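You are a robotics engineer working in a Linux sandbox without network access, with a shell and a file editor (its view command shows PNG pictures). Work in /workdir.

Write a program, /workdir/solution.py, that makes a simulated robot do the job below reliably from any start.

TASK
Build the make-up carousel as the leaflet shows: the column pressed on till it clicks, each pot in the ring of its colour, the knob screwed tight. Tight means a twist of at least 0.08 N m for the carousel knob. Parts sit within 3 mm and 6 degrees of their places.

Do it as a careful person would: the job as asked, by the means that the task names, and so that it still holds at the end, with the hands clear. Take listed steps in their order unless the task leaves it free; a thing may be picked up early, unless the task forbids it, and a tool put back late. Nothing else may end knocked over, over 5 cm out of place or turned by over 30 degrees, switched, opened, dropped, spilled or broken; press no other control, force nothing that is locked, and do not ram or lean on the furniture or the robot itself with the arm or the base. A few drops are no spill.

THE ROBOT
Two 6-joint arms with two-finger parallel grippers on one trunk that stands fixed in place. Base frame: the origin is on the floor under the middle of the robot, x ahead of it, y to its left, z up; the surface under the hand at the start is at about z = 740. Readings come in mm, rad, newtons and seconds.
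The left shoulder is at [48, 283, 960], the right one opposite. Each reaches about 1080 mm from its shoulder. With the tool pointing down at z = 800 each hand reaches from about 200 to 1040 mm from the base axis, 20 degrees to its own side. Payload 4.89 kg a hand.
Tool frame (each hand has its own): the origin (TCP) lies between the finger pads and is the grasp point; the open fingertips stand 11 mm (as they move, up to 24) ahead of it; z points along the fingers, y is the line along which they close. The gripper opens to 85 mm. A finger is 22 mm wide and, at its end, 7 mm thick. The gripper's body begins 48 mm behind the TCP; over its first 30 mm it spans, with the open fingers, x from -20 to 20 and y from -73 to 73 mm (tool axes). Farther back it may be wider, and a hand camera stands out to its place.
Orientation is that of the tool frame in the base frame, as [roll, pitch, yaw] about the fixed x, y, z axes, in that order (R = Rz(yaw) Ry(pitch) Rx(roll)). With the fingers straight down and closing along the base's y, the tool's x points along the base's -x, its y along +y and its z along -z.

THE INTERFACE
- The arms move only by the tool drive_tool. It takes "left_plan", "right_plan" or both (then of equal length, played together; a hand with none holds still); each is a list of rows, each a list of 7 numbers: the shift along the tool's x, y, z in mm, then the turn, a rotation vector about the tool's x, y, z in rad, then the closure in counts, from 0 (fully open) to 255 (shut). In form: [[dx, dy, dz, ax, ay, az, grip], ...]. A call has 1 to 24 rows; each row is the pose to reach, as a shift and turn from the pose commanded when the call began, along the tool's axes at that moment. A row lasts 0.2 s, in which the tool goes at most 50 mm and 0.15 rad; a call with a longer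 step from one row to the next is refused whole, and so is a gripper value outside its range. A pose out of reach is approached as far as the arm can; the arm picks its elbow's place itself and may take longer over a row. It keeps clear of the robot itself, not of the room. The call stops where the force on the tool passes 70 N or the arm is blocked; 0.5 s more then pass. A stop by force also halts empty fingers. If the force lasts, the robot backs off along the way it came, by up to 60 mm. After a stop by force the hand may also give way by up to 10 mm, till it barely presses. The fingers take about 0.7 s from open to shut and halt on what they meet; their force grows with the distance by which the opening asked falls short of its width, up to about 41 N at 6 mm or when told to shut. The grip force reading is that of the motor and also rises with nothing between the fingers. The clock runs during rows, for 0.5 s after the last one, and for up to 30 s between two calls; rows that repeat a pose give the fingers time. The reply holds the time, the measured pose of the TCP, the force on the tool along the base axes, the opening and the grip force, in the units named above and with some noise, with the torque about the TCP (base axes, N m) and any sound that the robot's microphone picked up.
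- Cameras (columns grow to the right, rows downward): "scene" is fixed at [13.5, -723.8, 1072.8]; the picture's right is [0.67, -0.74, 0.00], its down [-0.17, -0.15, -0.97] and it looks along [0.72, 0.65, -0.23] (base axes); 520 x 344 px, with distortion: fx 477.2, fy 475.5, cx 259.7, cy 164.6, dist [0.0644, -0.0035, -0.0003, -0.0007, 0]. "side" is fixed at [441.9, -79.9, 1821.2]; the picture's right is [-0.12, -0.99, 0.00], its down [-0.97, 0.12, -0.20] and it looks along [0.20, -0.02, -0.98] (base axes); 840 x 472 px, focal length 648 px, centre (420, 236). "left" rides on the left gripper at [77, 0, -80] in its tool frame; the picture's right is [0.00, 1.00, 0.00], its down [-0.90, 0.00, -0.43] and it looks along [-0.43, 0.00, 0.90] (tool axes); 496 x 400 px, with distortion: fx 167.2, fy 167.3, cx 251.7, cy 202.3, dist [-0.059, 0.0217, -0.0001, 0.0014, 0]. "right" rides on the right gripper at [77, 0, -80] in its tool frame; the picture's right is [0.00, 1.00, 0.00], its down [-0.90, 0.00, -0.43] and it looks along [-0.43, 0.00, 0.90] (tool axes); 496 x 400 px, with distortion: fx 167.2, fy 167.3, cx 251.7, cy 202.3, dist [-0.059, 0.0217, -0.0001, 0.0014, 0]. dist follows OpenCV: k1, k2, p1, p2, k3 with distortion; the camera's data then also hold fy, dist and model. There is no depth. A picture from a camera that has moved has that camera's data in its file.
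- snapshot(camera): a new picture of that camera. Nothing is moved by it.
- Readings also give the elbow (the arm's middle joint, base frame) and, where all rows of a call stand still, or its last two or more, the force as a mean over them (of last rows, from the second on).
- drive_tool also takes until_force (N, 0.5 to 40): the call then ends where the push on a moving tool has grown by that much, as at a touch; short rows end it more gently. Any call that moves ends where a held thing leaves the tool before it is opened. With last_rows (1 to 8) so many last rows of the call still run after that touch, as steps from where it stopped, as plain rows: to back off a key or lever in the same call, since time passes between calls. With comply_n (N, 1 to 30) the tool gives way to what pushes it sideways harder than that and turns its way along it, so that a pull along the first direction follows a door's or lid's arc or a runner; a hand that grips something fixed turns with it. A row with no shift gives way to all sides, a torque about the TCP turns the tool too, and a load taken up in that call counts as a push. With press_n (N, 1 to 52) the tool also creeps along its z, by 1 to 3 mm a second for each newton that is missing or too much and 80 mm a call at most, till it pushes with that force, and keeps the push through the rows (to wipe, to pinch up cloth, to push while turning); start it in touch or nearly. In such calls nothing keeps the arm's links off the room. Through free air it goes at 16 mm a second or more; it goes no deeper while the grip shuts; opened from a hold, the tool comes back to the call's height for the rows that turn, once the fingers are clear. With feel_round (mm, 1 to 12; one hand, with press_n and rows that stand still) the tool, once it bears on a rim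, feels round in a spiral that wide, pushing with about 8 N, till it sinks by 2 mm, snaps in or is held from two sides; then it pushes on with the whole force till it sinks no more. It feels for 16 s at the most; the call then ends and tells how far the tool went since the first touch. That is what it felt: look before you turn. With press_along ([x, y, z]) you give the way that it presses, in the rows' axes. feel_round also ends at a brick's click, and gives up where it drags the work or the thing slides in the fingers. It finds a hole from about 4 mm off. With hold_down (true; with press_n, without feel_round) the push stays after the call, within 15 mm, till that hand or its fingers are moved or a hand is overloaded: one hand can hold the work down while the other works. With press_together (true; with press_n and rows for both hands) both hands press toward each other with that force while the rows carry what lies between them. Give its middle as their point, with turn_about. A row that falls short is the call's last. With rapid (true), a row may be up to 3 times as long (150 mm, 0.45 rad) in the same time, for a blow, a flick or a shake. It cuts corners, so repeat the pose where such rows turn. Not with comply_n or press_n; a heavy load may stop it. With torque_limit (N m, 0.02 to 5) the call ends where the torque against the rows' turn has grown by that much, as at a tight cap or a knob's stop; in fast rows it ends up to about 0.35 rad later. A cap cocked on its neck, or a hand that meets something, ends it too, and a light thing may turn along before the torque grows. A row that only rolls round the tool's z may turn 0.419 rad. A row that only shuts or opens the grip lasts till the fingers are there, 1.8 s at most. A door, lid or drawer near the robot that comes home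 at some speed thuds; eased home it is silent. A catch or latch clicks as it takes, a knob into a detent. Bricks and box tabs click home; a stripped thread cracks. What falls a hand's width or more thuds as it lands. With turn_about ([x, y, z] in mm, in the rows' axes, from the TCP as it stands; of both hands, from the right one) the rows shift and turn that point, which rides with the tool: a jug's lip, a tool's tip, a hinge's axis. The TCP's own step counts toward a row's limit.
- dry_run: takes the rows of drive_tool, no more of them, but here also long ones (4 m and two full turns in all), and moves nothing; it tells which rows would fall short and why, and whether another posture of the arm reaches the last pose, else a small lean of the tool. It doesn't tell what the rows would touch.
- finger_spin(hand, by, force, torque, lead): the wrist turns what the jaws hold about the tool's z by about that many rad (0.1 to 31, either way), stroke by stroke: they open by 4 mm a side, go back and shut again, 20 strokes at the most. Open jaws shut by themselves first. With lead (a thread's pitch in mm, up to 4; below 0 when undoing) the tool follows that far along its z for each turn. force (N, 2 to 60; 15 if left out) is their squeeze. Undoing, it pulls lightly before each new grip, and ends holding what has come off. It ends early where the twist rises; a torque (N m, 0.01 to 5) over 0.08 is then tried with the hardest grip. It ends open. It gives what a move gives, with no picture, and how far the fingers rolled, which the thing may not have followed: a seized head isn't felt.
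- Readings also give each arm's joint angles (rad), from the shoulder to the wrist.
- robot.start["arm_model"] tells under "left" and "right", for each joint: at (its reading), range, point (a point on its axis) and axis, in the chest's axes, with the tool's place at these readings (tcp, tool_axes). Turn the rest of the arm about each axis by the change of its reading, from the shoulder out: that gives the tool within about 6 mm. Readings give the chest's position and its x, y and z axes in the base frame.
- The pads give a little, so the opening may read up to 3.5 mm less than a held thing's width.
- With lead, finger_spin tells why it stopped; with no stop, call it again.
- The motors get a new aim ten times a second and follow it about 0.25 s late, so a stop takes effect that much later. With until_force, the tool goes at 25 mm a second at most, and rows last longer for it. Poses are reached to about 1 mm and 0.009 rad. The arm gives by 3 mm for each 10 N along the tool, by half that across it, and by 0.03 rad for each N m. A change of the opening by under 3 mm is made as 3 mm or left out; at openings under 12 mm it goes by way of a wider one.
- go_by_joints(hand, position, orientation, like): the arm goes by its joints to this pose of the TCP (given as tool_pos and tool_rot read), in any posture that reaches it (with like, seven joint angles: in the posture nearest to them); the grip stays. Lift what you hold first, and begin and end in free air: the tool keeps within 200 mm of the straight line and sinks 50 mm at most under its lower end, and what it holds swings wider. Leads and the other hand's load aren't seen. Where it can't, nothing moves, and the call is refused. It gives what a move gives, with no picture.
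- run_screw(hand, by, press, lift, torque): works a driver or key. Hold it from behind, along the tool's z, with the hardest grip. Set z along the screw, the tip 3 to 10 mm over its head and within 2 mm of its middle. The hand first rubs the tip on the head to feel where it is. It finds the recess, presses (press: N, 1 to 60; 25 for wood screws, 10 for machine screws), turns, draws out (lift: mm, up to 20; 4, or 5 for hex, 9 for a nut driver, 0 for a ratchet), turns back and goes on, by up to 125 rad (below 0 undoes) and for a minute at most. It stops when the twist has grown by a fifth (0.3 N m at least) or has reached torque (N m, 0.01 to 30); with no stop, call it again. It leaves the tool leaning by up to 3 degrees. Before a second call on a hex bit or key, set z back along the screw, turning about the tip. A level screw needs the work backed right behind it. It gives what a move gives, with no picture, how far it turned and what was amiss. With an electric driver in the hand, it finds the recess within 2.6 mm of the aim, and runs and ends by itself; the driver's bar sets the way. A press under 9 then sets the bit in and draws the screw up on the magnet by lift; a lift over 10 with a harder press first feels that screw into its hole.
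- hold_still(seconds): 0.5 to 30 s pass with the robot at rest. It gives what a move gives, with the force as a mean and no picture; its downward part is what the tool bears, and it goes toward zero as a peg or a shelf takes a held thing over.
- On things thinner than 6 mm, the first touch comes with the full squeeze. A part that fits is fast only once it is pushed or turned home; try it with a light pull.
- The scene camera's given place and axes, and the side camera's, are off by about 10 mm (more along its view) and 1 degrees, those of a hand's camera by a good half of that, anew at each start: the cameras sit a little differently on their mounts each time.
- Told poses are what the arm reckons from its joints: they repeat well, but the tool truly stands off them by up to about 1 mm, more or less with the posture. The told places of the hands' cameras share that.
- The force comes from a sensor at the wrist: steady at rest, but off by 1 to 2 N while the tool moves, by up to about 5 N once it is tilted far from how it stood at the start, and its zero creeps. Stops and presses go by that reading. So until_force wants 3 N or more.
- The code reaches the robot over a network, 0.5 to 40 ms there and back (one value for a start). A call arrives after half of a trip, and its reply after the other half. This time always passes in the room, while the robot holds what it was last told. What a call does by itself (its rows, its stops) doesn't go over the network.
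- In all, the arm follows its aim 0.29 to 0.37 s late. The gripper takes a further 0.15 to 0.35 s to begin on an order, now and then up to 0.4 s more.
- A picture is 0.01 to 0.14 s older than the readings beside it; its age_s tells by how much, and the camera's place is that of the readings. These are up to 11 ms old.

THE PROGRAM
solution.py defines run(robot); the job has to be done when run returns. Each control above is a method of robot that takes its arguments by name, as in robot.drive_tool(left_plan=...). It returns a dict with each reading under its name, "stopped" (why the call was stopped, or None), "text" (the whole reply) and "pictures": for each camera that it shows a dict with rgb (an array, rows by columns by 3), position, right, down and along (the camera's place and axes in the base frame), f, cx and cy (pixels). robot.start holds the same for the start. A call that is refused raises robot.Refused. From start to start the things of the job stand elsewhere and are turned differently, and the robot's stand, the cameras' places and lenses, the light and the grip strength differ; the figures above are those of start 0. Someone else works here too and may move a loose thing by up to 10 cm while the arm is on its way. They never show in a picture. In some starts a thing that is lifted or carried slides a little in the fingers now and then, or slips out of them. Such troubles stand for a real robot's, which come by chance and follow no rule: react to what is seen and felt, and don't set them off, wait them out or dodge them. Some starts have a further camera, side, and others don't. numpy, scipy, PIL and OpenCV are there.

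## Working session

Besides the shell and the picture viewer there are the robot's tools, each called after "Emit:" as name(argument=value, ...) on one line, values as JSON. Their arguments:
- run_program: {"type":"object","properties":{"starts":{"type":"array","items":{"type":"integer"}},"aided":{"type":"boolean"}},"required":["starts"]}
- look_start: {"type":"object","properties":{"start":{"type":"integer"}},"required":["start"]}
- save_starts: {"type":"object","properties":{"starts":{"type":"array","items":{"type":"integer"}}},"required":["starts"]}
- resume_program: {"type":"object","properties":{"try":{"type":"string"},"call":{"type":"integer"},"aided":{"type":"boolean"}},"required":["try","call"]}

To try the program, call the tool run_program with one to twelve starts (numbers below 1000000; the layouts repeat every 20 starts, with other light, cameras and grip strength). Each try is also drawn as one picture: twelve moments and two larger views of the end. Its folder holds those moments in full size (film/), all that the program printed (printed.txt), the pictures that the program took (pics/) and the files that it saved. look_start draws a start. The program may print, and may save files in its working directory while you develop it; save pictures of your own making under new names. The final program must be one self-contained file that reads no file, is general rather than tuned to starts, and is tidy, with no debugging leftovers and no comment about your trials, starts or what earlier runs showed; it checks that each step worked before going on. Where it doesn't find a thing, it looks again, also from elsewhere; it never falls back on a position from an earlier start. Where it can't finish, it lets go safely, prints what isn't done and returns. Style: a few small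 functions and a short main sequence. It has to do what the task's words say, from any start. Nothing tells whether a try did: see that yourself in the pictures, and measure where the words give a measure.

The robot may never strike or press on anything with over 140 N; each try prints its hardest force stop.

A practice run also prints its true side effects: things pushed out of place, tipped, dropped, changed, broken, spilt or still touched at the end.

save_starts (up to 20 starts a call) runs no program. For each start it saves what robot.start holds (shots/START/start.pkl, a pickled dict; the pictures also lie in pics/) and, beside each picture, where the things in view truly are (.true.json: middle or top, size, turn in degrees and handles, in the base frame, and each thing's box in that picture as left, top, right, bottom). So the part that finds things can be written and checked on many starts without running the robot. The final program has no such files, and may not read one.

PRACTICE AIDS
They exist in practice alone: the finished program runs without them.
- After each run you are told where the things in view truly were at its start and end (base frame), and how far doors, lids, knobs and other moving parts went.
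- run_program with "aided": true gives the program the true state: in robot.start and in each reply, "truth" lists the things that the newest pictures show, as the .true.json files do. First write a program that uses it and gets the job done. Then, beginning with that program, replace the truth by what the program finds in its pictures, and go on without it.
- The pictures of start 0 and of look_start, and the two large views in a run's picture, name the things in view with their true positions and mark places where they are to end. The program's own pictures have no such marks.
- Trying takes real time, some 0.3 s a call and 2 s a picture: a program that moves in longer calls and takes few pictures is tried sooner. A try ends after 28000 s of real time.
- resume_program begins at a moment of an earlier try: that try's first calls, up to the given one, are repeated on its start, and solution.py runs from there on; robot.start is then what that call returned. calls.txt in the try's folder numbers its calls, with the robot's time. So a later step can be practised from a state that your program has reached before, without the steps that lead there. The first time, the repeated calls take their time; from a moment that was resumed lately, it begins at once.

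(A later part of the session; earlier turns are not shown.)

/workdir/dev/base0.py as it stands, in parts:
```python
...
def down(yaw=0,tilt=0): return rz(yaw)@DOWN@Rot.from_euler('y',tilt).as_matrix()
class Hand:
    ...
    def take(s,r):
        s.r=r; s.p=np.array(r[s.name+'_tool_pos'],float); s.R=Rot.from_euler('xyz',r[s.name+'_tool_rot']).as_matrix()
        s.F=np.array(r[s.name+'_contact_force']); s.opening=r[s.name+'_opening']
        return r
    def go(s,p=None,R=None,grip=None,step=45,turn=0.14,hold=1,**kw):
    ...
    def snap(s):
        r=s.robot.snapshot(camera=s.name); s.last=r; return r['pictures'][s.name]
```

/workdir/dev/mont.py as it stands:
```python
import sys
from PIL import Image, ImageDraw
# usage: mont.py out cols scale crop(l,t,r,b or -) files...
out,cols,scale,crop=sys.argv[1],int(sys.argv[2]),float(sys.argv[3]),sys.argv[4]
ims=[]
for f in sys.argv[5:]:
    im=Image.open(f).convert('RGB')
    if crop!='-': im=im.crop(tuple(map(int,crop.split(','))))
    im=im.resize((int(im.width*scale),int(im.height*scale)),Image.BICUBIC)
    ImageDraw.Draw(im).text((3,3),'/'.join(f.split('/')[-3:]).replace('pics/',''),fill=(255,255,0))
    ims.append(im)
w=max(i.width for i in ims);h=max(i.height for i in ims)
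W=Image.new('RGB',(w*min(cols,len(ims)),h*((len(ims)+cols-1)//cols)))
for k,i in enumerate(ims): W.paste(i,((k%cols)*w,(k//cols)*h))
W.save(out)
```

View /workdir/va.png

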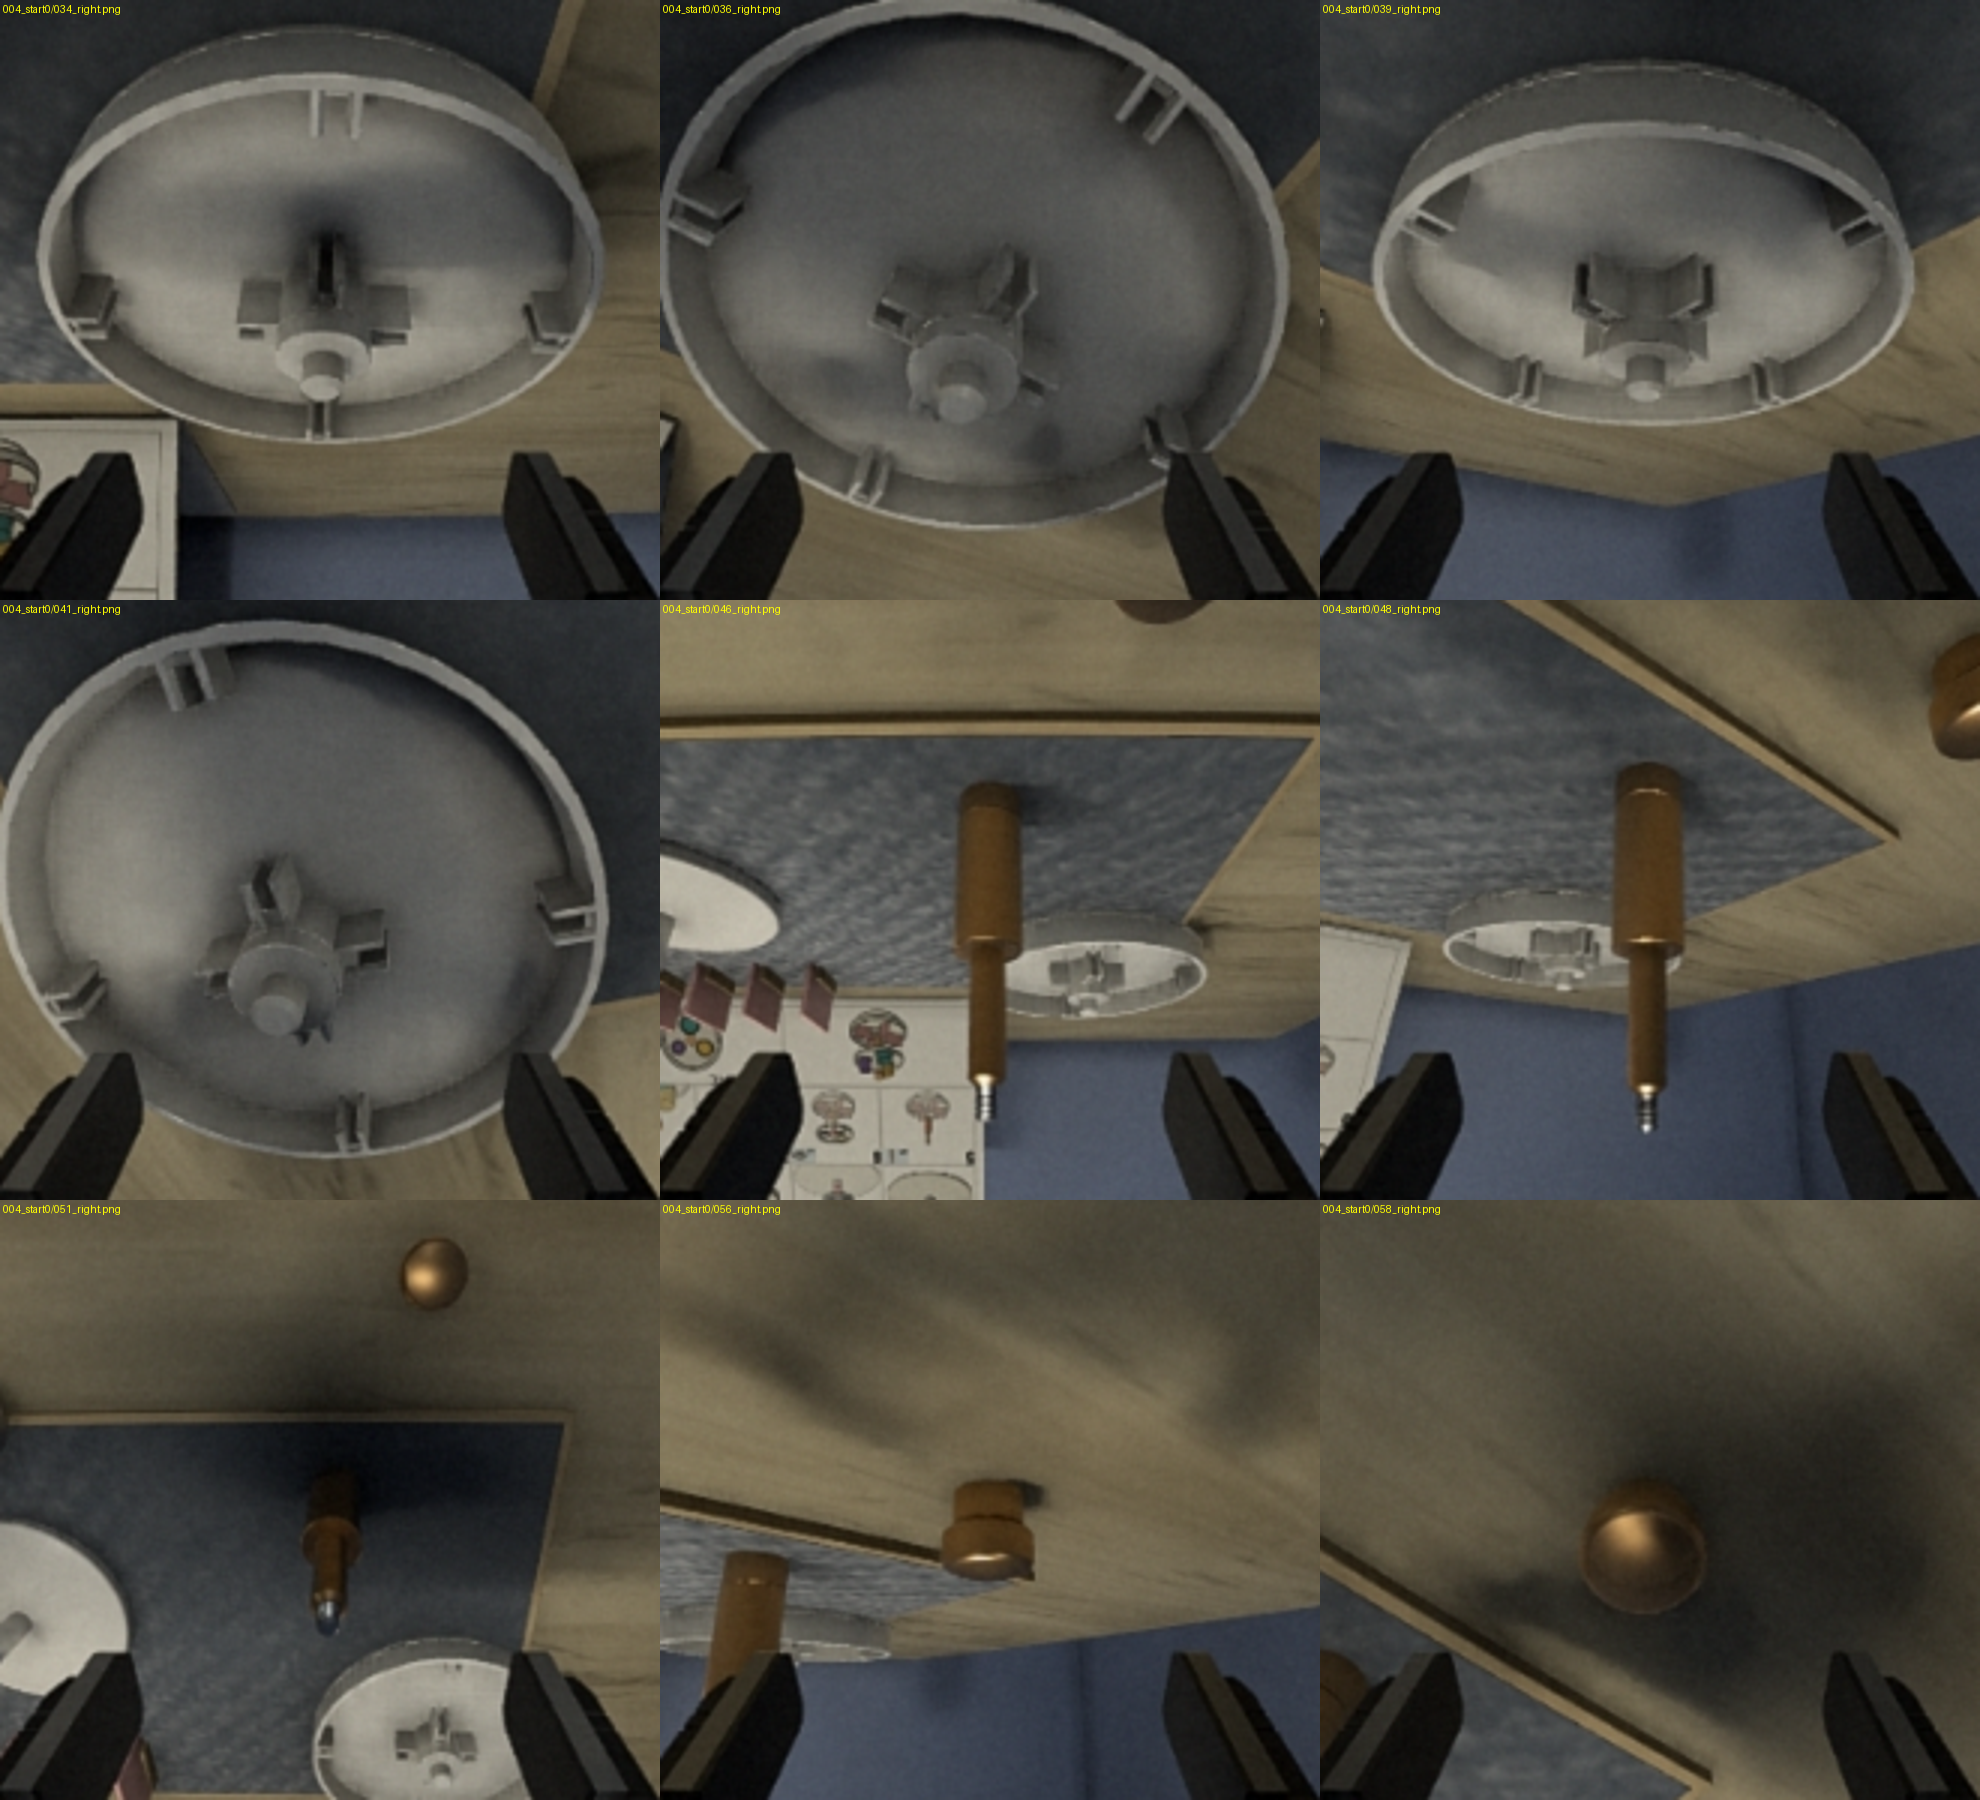

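View /workdir/vb.png

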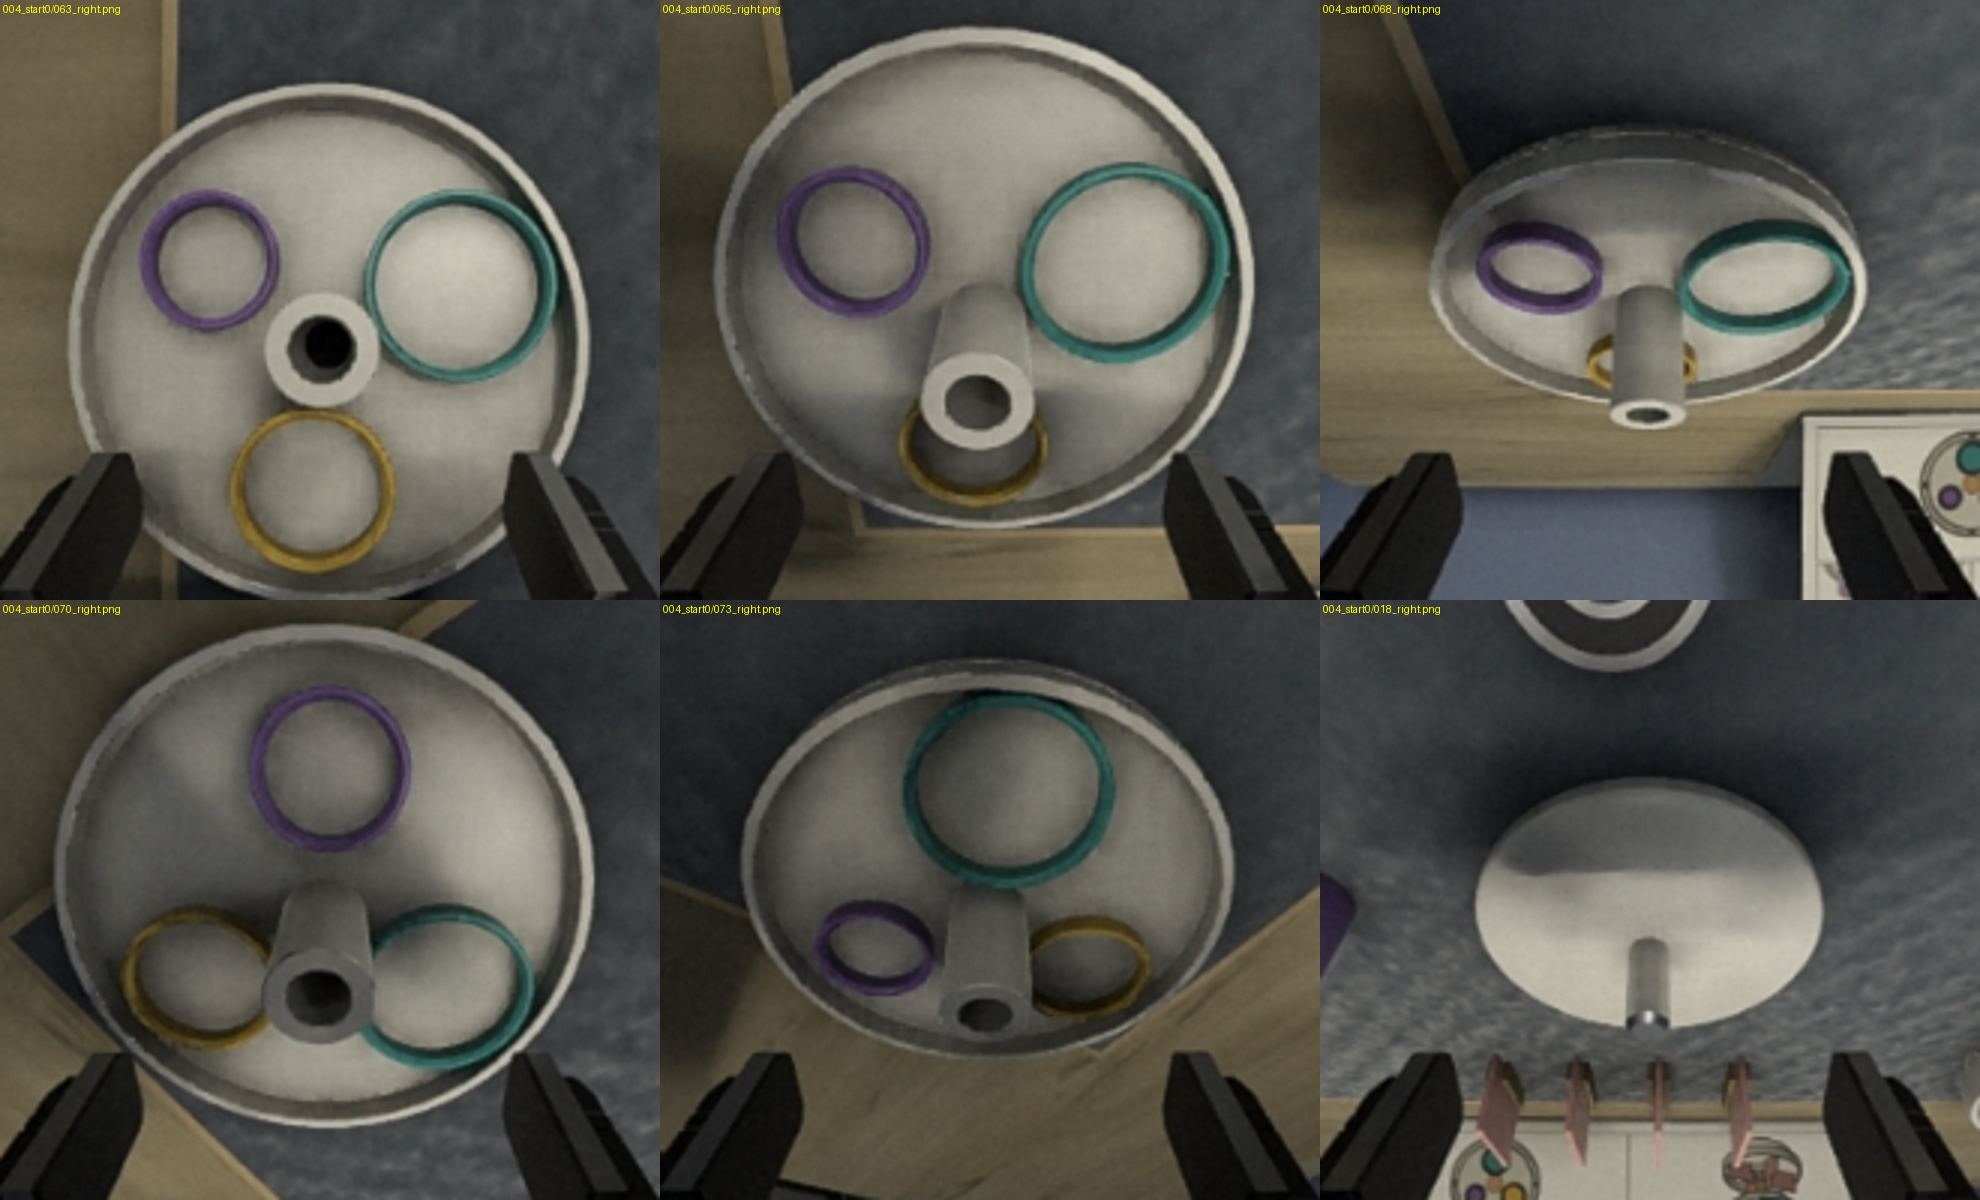

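```bash
cd /workdir; cat > dev/geo.py <<'E'
import numpy as np, cv2, json, glob
from scipy.spatial.transform import Rotation as Rot
from scipy.optimize import least_squares
from PIL import Image
def load(f):
    d=json.load(open(f[:-4]+'.json')); d['rgb']=np.array(Image.open(f).convert('RGB')); return d
class V:
    def __init__(s,pic):
        s.rgb=pic['rgb']; s.img=cv2.GaussianBlur(pic['rgb'].astype(np.float32),(0,0),0.6)
        s.p=np.array(pic['position'],float); s.R=Rot.from_matrix(np.array([pic['right'],pic['down'],pic['along']]).T).as_matrix()
        s.f=np.array([pic['f'],pic.get('fy',pic['f'])]); s.c=np.array([pic['cx'],pic['cy']]); s.d=np.array(pic.get('dist',[0]*5),float)
        g=s.img.max(2); m=np.zeros(g.shape,np.uint8)
        cv2.fillPoly(m,[np.array([[0,400],[0,340],[110,270],[160,228],[215,228],[215,305],[290,305],[290,228],[340,228],[400,270],[496,340],[496,400]])],1)
        s.mask=m
    def pose(s,m): return s.p+s.R@m[:3], s.R@Rot.from_rotvec(m[3:6]/100).as_matrix()
    def proj(s,X,m):
        p,R=s.pose(m); q=(X-p)@R; x=q[...,0]/q[...,2]; y=q[...,1]/q[...,2]; r=x*x+y*y
        k1,k2,p1,p2,k3=s.d; a=1+r*(k1+r*(k2+r*k3))
        f=s.f*(1+(m[6]/100 if len(m)>6 else 0)); c=s.c+(m[7:9] if len(m)>7 else 0)
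        return np.stack([x*a+2*p1*x*y+p2*(r+2*x*x),y*a+p1*(r+2*y*y)+2*p2*x*y],-1)*f+c
    def search(s,uv,n,L,pol):
        t=np.arange(-L-1,L+1.01,0.5); P=(uv[:,None]+n[:,None]*t[None,:,None]).astype(np.float32)
        pr=cv2.remap(s.img,P[...,0],P[...,1],cv2.INTER_CUBIC,borderMode=cv2.BORDER_REPLICATE)
        g=pr[:,2:]-pr[:,:-2]; t=t[1:-1]
        sc=np.linalg.norm(g,axis=2)/1.73 if pol==0 else pol*g.mean(2)
        k=np.argmax(sc[:,1:-1],1)+1; i=np.arange(len(uv)); a,b,c=sc[i,k-1],sc[i,k],sc[i,k+1]
        ok=(b>=a)&(b>=c)&(b>4)
        off=t[k]+0.25*(a-c)/np.minimum(a-2*b+c,-1e-6)
        u=np.round(uv).astype(int); ins=(u[:,0]>3)&(u[:,0]<492)&(u[:,1]>3)&(u[:,1]<396)
        ok&=ins; ok[ins]&=s.mask[u[ins,1],u[ins,0]]==0
        return off,ok,b
def circ(c,r,a): return np.asarray(c)+r*np.stack([np.cos(a),np.sin(a),0*a],-1)
def draw(v,m,curves,box,sc=5):
    l,t,r,b=box
    im=cv2.resize(v.rgb[t:b,l:r],None,fx=sc,fy=sc,interpolation=cv2.INTER_CUBIC)
    im=(255*(im/255.)**0.7).astype(np.uint8)
    for X in curves:
        for u in (v.proj(X,m)-[l,t]+0.5)*sc-0.5: cv2.circle(im,(int(round(u[0])),int(round(u[1]))),1,(255,0,0),-1)
    return im
E
cat > dev/cal1.py <<'E'
import sys; sys.path.insert(0,'dev')
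from geo import *
F=sorted(glob.glob('runs/004_start0/pics/*right.png'))[1:]
Vs=[V(load(f)) for f in F]
A=np.linspace(0,2*np.pi,120,endpoint=False)
# params: mount(9), foot xy, ztop, R ; large xy, zrim, R ; small xy,zrim,R
def model(x,v,k):
    out=[]
    def sil(c,r,z0,z1):
        d=v.p[:2]-c; near=(np.cos(A)*d[0]+np.sin(A)*d[1])>r
        X=circ([*c,z1],r,A); X[near,2]=z0
        return X,near
    if k<9:
        X,near=sil(x[9:11],x[12],748,x[11]); out.append((circ([*x[9:11],x[11]],x[12],A)[~near],A[~near],-1))
    if 9<=k<15:
        out.append((circ([*x[13:15],x[15]],x[16],A),A,-1))
    if k>=20:
        out.append((circ([*x[17:19],x[19]],x[20],A),A,-1))
    return out
for free in (list(range(6)),list(range(9))):
  x=np.array([0]*9+[645,-39,754,68,756,238,770,90,736,-364,762,78.])
  for it,L in enumerate([12,10,6,4,2,2,2]):
    obs=[]
    x0=x.copy()
    for k,v in enumerate(Vs):
        for j,(X,a,pol) in enumerate(model(x,v,k)):
            N=np.stack([np.cos(a),np.sin(a),0*a],1); T=np.stack([-np.sin(a),np.cos(a),0*a],1)
            uv=v.proj(X,x[:9]); t=v.proj(X+T*.1,x[:9])-uv; n=np.stack([t[:,1],-t[:,0]],1); n/=np.linalg.norm(n,axis=1)[:,None]
            n*=np.sign(((v.proj(X+N*.1,x[:9])-uv)*n).sum(1))[:,None]
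            off,ok,b=v.search(uv,n,L,pol)
            obs.append((k,a[ok],(uv+n*off[:,None])[ok],n[ok]))
    idx=free+list(range(9,21)) if it>2 else list(range(6))+[9,10,13,14,17,18]
    def res(y,split=False):
        z=x.copy(); z[idx]=y; r=[]
        for k,a,uv,n in obs:
            o=9 if k<9 else 13 if k<15 else 17
            r.append(((Vs[k].proj(circ(z[o:o+3],z[o+3],a),z[:9])-uv)*n).sum(1))
        return r if split else np.concatenate(r)
    s=least_squares(res,x[idx],loss='soft_l1',f_scale=0.3); x[idx]=s.x
  print(np.round(x,2),np.median(abs(s.fun)))
  print([f"{np.median(abs(r)):.2f}" for r in res(s.x,True)])
  if len(free)==6: np.save('dev/cal0.npy',x)
E
python3 dev/cal1.py
```

```text
[ 4.9300e+00 -2.5400e+00 -6.2000e-01 -2.0000e-01  1.0000e-02  2.9000e-01
  0.0000e+00  0.0000e+00  0.0000e+00  6.4507e+02 -3.9970e+01  7.5777e+02
  6.8100e+01  7.5617e+02  2.3711e+02  7.7191e+02  9.0450e+01  7.3607e+02
 -3.6498e+02  7.6146e+02  7.8470e+01] 0.11890098087311868
['0.11', '0.16', '0.08', '0.11', '0.10', '0.09', '0.09', '0.09', '0.11', '0.14', '0.11', '0.19', '0.17', '0.13', '0.11', '0.11', '0.11', '0.16', '0.10', '0.24']
[ 5.1200e+00 -2.3200e+00  6.1000e-01  5.6000e-01 -3.1000e-01  3.5000e-01
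 -9.9000e-01 -4.4000e-01 -1.1600e+00  6.4506e+02 -3.9970e+01  7.5792e+02
  6.8300e+01  7.5624e+02  2.3712e+02  7.7215e+02  9.0540e+01  7.3605e+02
 -3.6499e+02  7.6166e+02  7.8550e+01] 0.11238217683314264
['0.08', '0.18', '0.07', '0.10', '0.08', '0.08', '0.09', '0.07', '0.08', '0.15', '0.14', '0.17', '0.18', '0.11', '0.11', '0.10', '0.13', '0.13', '0.13', '0.22']
```

```bash
cd /workdir; cat > dev/ov1.py <<'E'
import sys; sys.path.insert(0,'dev')
from geo import *
F=sorted(glob.glob('runs/004_start0/pics/*right.png'))[1:]
Vs=[V(load(f)) for f in F]
x=np.load('dev/cal0.npy'); m=x[:6]
A=np.linspace(0,2*np.pi,60,endpoint=False)
def rect(v,c,z,half,res=0.125,yaw=0):
    g=np.arange(-half,half,res); X,Y=np.meshgrid(g,-g)
    P=np.stack([c[0]+X*np.cos(yaw)-Y*np.sin(yaw),c[1]+X*np.sin(yaw)+Y*np.cos(yaw),z+0*X],-1)
    uv=v.proj(P,m).astype(np.float32); return cv2.remap(v.rgb,uv[...,0],uv[...,1],cv2.INTER_CUBIC)
def vert(v,c,hw,z0,z1,res=0.125):
    # vertical plane through the axis, facing the camera
    d=v.pose(m)[0][:2]-c; d/=np.linalg.norm(d); s=np.array([-d[1],d[0]])
    U,Z=np.meshgrid(np.arange(-hw,hw,res),np.arange(z1,z0,-res))
    P=np.stack([c[0]+U*s[0],c[1]+U*s[1],Z],-1)
    uv=v.proj(P,m).astype(np.float32); im=cv2.remap(v.rgb,uv[...,0],uv[...,1],cv2.INTER_CUBIC)
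    im=(255*(im/im.max())**0.7).astype(np.uint8)
    for z in range(int(z0/10+1)*10,int(z1),10):
        y=int((z1-z)/res); cv2.line(im,(0,y),(im.shape[1],y),(0,255,255),1); cv2.putText(im,str(z),(0,y),0,0.4,(255,255,0))
    for u in range(-20,21,10): cv2.line(im,(int((u+hw)/res),0),(int((u+hw)/res),im.shape[0]),(0,255,255),1)
    return im
if __name__=='__main__':
    ims=[vert(Vs[15],np.array([560,164.]),25,740,895),vert(Vs[16],np.array([560,164.]),25,740,895),vert(Vs[18],np.array([448,211.]),25,735,890),vert(Vs[13],x[13:15],30,740,895),vert(Vs[5],x[9:11],20,740,895)]
    h=min(i.shape[0] for i in ims)
    Image.fromarray(np.hstack([i[:h] for i in ims])).save('va.png')
    out=[]
    for k in (11,12,14):
        im=rect(Vs[k],x[13:15],772,96,0.1,np.radians(-4))[960-160:960+160]
        im=(255*(im/im.max())).astype(np.uint8)
        for u in range(-90,91,10): cv2.line(im,(960+u*10,0),(960+u*10,60),(0,255,255),1); cv2.putText(im,str(u),(960+u*10,70),0,0.4,(255,255,0))
        for u in (-5,0,5): cv2.line(im,(0,160+u*10),(1920,160+u*10),(0,255,255),1)
        out.append(im)
    Image.fromarray(np.vstack(out)).save('vb.png')
E
python3 dev/ov1.py
```

```text
(no output)
```

View /workdir/va.png

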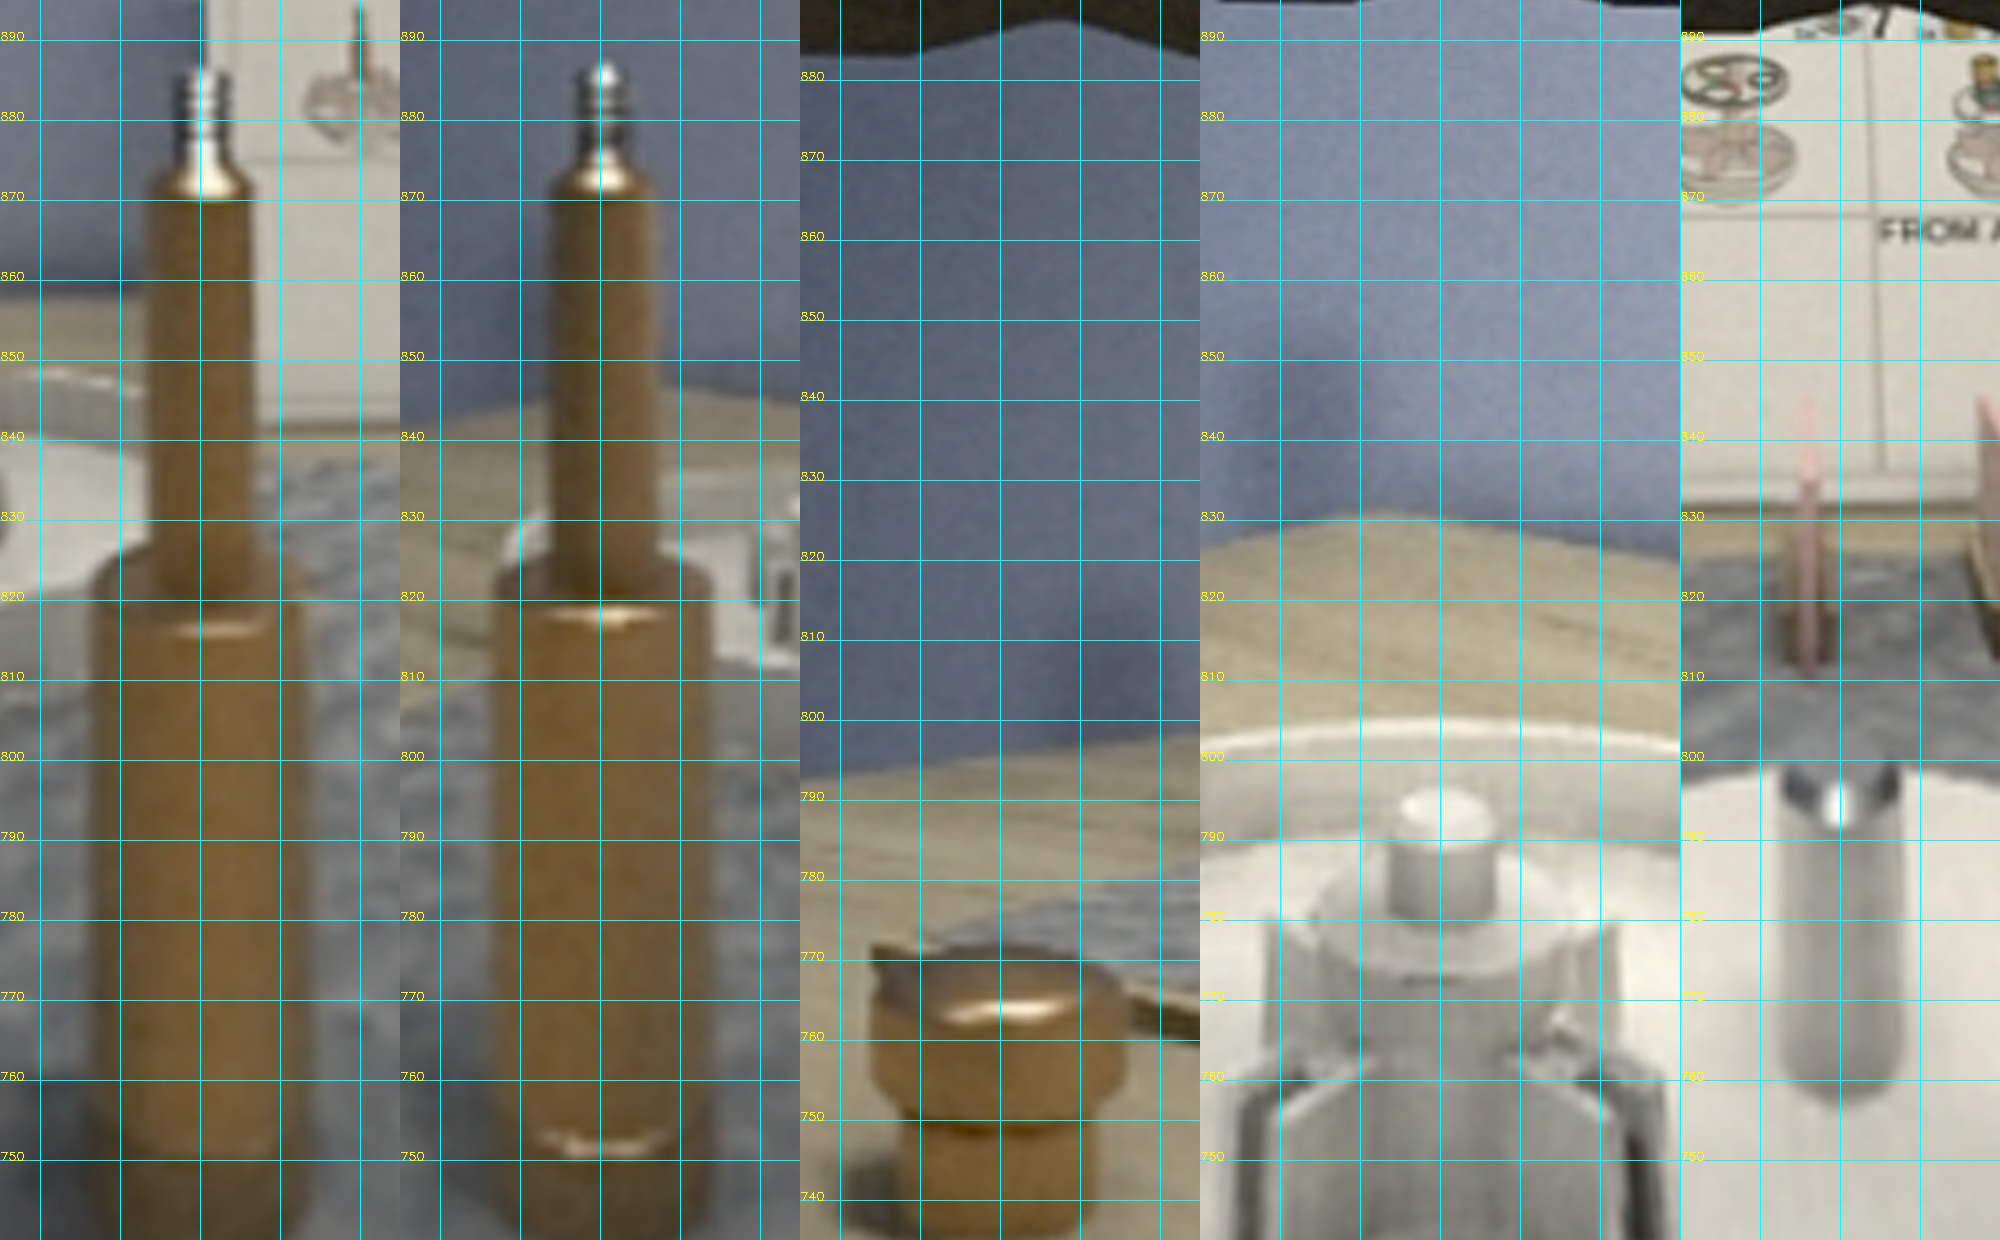

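View /workdir/vb.png

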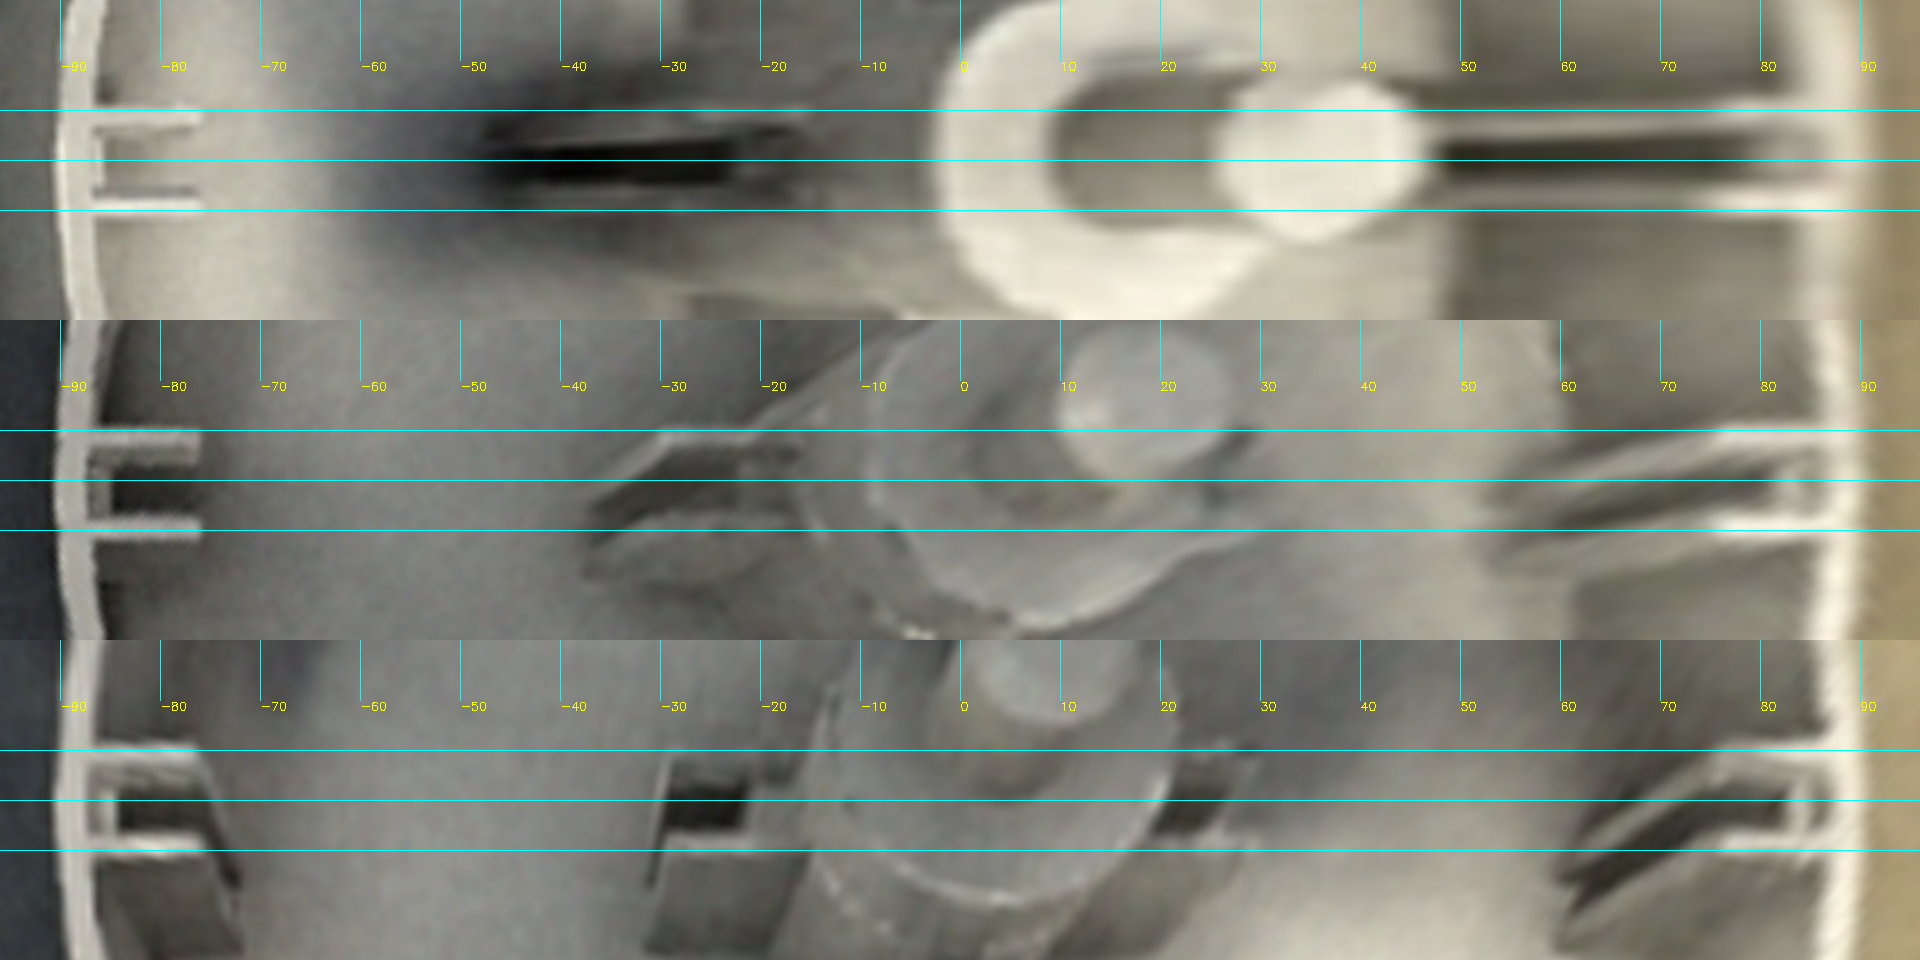

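```bash
cd /workdir; cat >> dev/base0.py <<'E'
    def log(s,tag):
        r=s.r; n=s.name
        ex=[l for l in r['text'].split('\n') if not any(l.startswith(k) for k in ('left_','right_','chest','time_s','left joints','right joints'))]
        print(f"{tag}: t={r['time_s']} p={s.p} rot={r[n+'_tool_rot']} F={s.F} T={r[n+'_wrist_torque']} open={s.opening} gf={r[n+'_grip_force']} stopped={r['stopped']} {ex}")
    def setgrip(s,g):
        s.grip=g; return s.take(s.robot.drive_tool(**{s.name+'_plan':[[0,0,0,0,0,0,g]]}))
    def still(s,n=3,**kw):
        return s.take(s.robot.drive_tool(**{s.name+'_plan':[[0,0,0,0,0,0,s.grip]]*n},**kw))
    def over(s,xy,R,z=950):
        if s.p[2]<z-3: s.go([*s.p[:2],z],hold=0)
        s.go([*xy,z],R)
def counts(w): return int(np.clip(255*(1-w/85),0,255))
def tip(w): return 24.3-(56.9-np.sqrt(57.15**2-(w/2-5.5)**2))
def truth(robot,show=()):
    T={}
    for c in ('scene',):
        for t in robot.snapshot(camera=c)['truth']:
            T.setdefault(t['name'].replace('carousel ','').replace(' brush pot',''),[]).append(t)
    for k in show:
        for t in T.get(k,[]): print('   TRUTH',k,{a:b for a,b in t.items() if a not in('name','size')})
    return T
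E
cat dev/base0.py > solution.py; cat >> solution.py <<'E'
def run(robot):
    L,Rr=Hand(robot,'left'),Hand(robot,'right')
    for g in (30,60,90,120,150,180,210,225,240,255,0):
        L.setgrip(g); print(g,L.opening,L.r['left_grip_force'],L.r['time_s'])
    L.go((560,400,1000),down())
    Rr.over((600,-400),down())
    h=L
    foot=np.array([645,-39.])
    # bearing
    h.over((517,-46),down()); h.snap()
    h.go((517,-46,750+tip(50)),hold=2); h.log('at bearing')
    h.setgrip(255); h.log('grip'); 
    h.go((517,-46,850),hold=3); h.log('lift'); h.snap()
    h.go((*foot,850),down()); h.go((*foot,804+tip(50)+2),down(),hold=3); h.log('above'); h.snap()
    h.go((*foot,750+tip(50)),until_force=5,step=5); h.log('down')
    h.still(); h.log('still')
    truth(robot,['bearing ring','foot'])
    h.setgrip(counts(65)); h.log('open')
    h.over(foot,down(),880); h.setgrip(0); h.snap()
    truth(robot,['bearing ring','foot'])
    # large tray
    R=down(np.radians(-4))
    h.over((756,238),R); h.setgrip(counts(50))
    h.go((756,238,748+25+tip(32)),hold=2); h.log('at tray')
    h.setgrip(255); h.log('grip')
    h.go((756,238,870),hold=3); h.log('lift'); h.snap()
    h.over((700,0),R,870); h.over(foot,R,870)
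    h.go((*foot,804+25+tip(32)),hold=3); h.log('above'); h.snap()
    h.go((*foot,765+25+tip(32)),until_force=5,step=5); h.log('down')
    h.still(); h.log('still')
    truth(robot,['large tray','foot'])
    h.setgrip(counts(50)); h.log('open')
    h.over(foot,R,890); h.setgrip(0); h.snap()
    truth(robot,['large tray','foot'])
E
```

```text
(no output)
```

Emit:
run_program(starts=[0], aided=true)

```text
start 0: the program ran to its end; ended at 60 s after 51 calls; force stops 0; side effects: none; picture: runs/005_start0/film.png
truly, at the start (base frame, mm): carousel foot middle [645.0, -39.0, 774.0], turned 16.0 degrees; bearing ring middle [517.0, -46.0, 755.0], turned -87.0 degrees; large carousel tray middle [756.0, 238.0, 771.0], turned -94.0 degrees; tray divider middle [790.0, 12.0, 771.0], turned 0.0 degrees; tray divider middle [790.0, -36.0, 771.0], turned 0.0 degrees; tray divider middle [790.0, -84.0, 771.0], turned 0.0 degrees; tray divider middle [790.0, -132.0, 771.0], turned 0.0 degrees; small carousel tray middle [736.0, -364.0, 773.0], turned -156.0 degrees; teal brush pot middle [503.0, -254.0, 762.0], turned 121.0 degrees; purple brush pot middle [630.0, -174.0, 772.0], turned -93.0 degrees; yellow brush pot middle [538.0, -440.0, 764.0], turned 99.0 degrees; carousel column middle [560.0, 165.0, 817.0], turned -90.0 degrees; carousel knob middle [448.0, 212.0, 755.0], turned 122.0 degrees; carousel parts board middle [675.0, -60.0, 750.0], turned -90.0 degrees; carousel leaflet middle [970.0, -60.0, 873.0], turned -90.0 degrees
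truly, at the end (base frame, mm): carousel foot middle [645.0, -39.0, 774.0], turned 17.0 degrees; bearing ring middle [645.0, -40.0, 771.0], turned -87.0 degrees; large carousel tray middle [645.0, -39.0, 801.0], turned -94.0 degrees; tray divider middle [790.0, 12.0, 771.0], turned 0.0 degrees; tray divider middle [790.0, -36.0, 771.0], turned 0.0 degrees; tray divider middle [790.0, -84.0, 771.0], turned 0.0 degrees; tray divider middle [790.0, -132.0, 771.0], turned 0.0 degrees; small carousel tray middle [736.0, -364.0, 773.0], turned -156.0 degrees; teal brush pot middle [503.0, -254.0, 762.0], turned 121.0 degrees; purple brush pot middle [630.0, -174.0, 772.0], turned -93.0 degrees; yellow brush pot middle [538.0, -440.0, 764.0], turned 99.0 degrees; carousel column middle [560.0, 165.0, 817.0], turned -90.0 degrees; carousel knob middle [448.0, 212.0, 755.0], turned 122.0 degrees; carousel parts board middle [675.0, -60.0, 750.0], turned -90.0 degrees; carousel leaflet middle [970.0, -60.0, 873.0], turned -90.0 degrees
n the tool changed by as much as was asked; the commanded pose now lies on the row's line, as far along as the tool got"]
still: t=32.4 p=[645.4 -38.9 787. ] rot=[3.142, 0.0, 3.142] F=[0.5 0.1 0.6] T=[-0.01, 0.07, 0.01] open=50.1 gf=40.3 stopped=None []
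   TRUTH bearing ring {'centre': [645.0, -40.0, 771.0], 'yaw': -87.0, 'tilt': 0, 'foot_top_z': [764.0, 778.0]}
   TRUTH foot {'centre': [645.0, -39.0, 774.0], 'yaw': 17.0, 'tilt': 0, 'foot_top_z': [748.0, 800.0]}
open: t=33.8 p=[645.4 -39.  787. ] rot=[3.142, 0.0, 3.142] F=[ 0.1 -0.3  0.8] T=[0.03, 0.02, 0.02] open=65.2 gf=0.0 stopped=None []
   TRUTH bearing ring {'centre': [645.0, -40.0, 771.0], 'yaw': -87.0, 'tilt': 0, 'foot_top_z': [764.0, 778.0]}
   TRUTH foot {'centre': [645.0, -39.0, 774.0], 'yaw': 17.0, 'tilt': 0, 'foot_top_z': [748.0, 800.0]}
at tray: t=43.9 p=[755.7 238.1 796.2] rot=[3.138, 0.0, 3.067] F=[ 1.  -0.6 -1. ] T=[0.08, 0.14, 0.01] open=50.1 gf=0.0 stopped=None []
grip: t=45.8 p=[755.6 238.1 796.4] rot=[3.138, 0.002, 3.067] F=[-0.8  0.2  2.3] T=[0.31, -0.04, 0.11] open=31.9 gf=40.7 stopped=None []
lift: t=47.5 p=[756.5 237.9 870. ] rot=[3.138, 0.0, 3.067] F=[ 1.1 -0.2 -1.9] T=[0.03, 0.17, 0.01] open=31.9 gf=40.7 stopped=None []
above: t=52.1 p=[645.  -39.4 852.2] rot=[3.135, -0.002, 3.077] F=[ 0.2 -0.1 -1.2] T=[-0.01, 0.02, 0.01] open=31.9 gf=40.3 stopped=None []
down: t=53.5 p=[645.2 -39.4 843.8] rot=[3.135, -0.002, 3.077] F=[ 1.1 -0.6 -1.6] T=[0.09, 0.16, 0.0] open=31.9 gf=40.5 stopped=stopped in row 4 (left hand): the force on the tool changed by as much as was asked; the commanded pose now lies on the row's line, as far along as the tool got ["stopped in row 4 (left hand): the force on the tool changed by as much as was asked; the commanded pose now lies on the row's line, as far along as the tool got"]
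still: t=54.8 p=[645.1 -39.4 844. ] rot=[3.135, -0.002, 3.077] F=[ 1.  -0.9 -1.3] T=[0.12, 0.15, 0.0] open=31.9 gf=41.0 stopped=None []
   TRUTH large tray {'centre': [645.0, -40.0, 819.0], 'yaw': -93.0, 'tilt': 0, 'foot_top_z': [795.0, 842.0]}
   TRUTH foot {'centre': [645.0, -39.0, 774.0], 'yaw': 17.0, 'tilt': 0, 'foot_top_z': [748.0, 800.0]}
open: t=56.2 p=[645.1 -39.4 844. ] rot=[3.135, -0.002, 3.068] F=[ 0.9 -0.1  0. ] T=[0.01, 0.14, 0.01] open=50.1 gf=0.0 stopped=None []
   TRUTH large tray {'centre': [645.0, -39.0, 801.0], 'yaw': -94.0, 'tilt': 0, 'foot_top_z': [778.0, 824.0]}
   TRUTH foot {'centre': [645.0, -39.0, 774.0], 'yaw': 17.0, 'tilt': 0, 'foot_top_z': [748.0, 800.0]}
```

```bash
cd /workdir; cut -c1-230 runs/005_start0/printed.txt | head -22; cat runs/005_start0/calls.txt | tail -3; P=runs/005_start0/pics; F=($(ls $P/*left.png | tail -n +2)); python3 dev/mont.py va.png 3 1.3 - ${F[@]}
```

```text
30 75.3 0.1 1.2
60 65.2 0.0 2.5
90 55.2 0.0 3.7
120 45.1 0.1 4.9
150 35.3 0.0 6.1
180 25.2 0.1 7.3
210 15.1 0.1 8.5
225 10.4 0.0 9.6
240 4.5 0.0 10.8
255 0.0 33.2 12.0
0 85.1 0.1 13.8
at bearing: t=21.9 p=[517.  -45.4 771.1] rot=[3.142, 0.0, 3.142] F=[ 0.8 -0.1 -0.8] T=[-0.01, 0.13, 0.01] open=85.1 gf=0.0 stopped=None []
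grip: t=23.9 p=[516.9 -45.3 771.2] rot=[3.142, 0.0, 3.142] F=[ 0.7  0.  -0.8] T=[0.02, 0.11, 0.0] open=50.1 gf=40.9 stopped=None []
lift: t=25.5 p=[516.7 -46.5 849.8] rot=[3.142, 0.0, 3.142] F=[ 0.1 -0.9 -0.5] T=[0.11, 0.01, 0.0] open=50.1 gf=40.4 stopped=None []
above: t=28.4 p=[644.5 -39.6 827.1] rot=[3.142, 0.0, 3.142] F=[ 0.5 -0.7 -0.5] T=[0.09, 0.08, 0.01] open=50.1 gf=40.4 stopped=None []
down: t=31.1 p=[645.4 -38.9 787. ] rot=[3.142, 0.0, 3.142] F=[0.7 0.  0.7] T=[0.0, 0.06, 0.02] open=50.1 gf=40.6 stopped=stopped in row 11 (left hand): the force on the tool changed by as much as was asked; the commanded pose now 
still: t=32.4 p=[645.4 -38.9 787. ] rot=[3.142, 0.0, 3.142] F=[0.5 0.1 0.6] T=[-0.01, 0.07, 0.01] open=50.1 gf=40.3 stopped=None []
   TRUTH bearing ring {'centre': [645.0, -40.0, 771.0], 'yaw': -87.0, 'tilt': 0, 'foot_top_z': [764.0, 778.0]}
   TRUTH foot {'centre': [645.0, -39.0, 774.0], 'yaw': 17.0, 'tilt': 0, 'foot_top_z': [748.0, 800.0]}
open: t=33.8 p=[645.4 -39.  787. ] rot=[3.142, 0.0, 3.142] F=[ 0.1 -0.3  0.8] T=[0.03, 0.02, 0.02] open=65.2 gf=0.0 stopped=None []
   TRUTH bearing ring {'centre': [645.0, -40.0, 771.0], 'yaw': -87.0, 'tilt': 0, 'foot_top_z': [764.0, 778.0]}
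   TRUTH foot {'centre': [645.0, -39.0, 774.0], 'yaw': 17.0, 'tilt': 0, 'foot_top_z': [748.0, 800.0]}
49 59.7 s drive_tool
50 59.7 s snapshot
51 59.7 s snapshot
```

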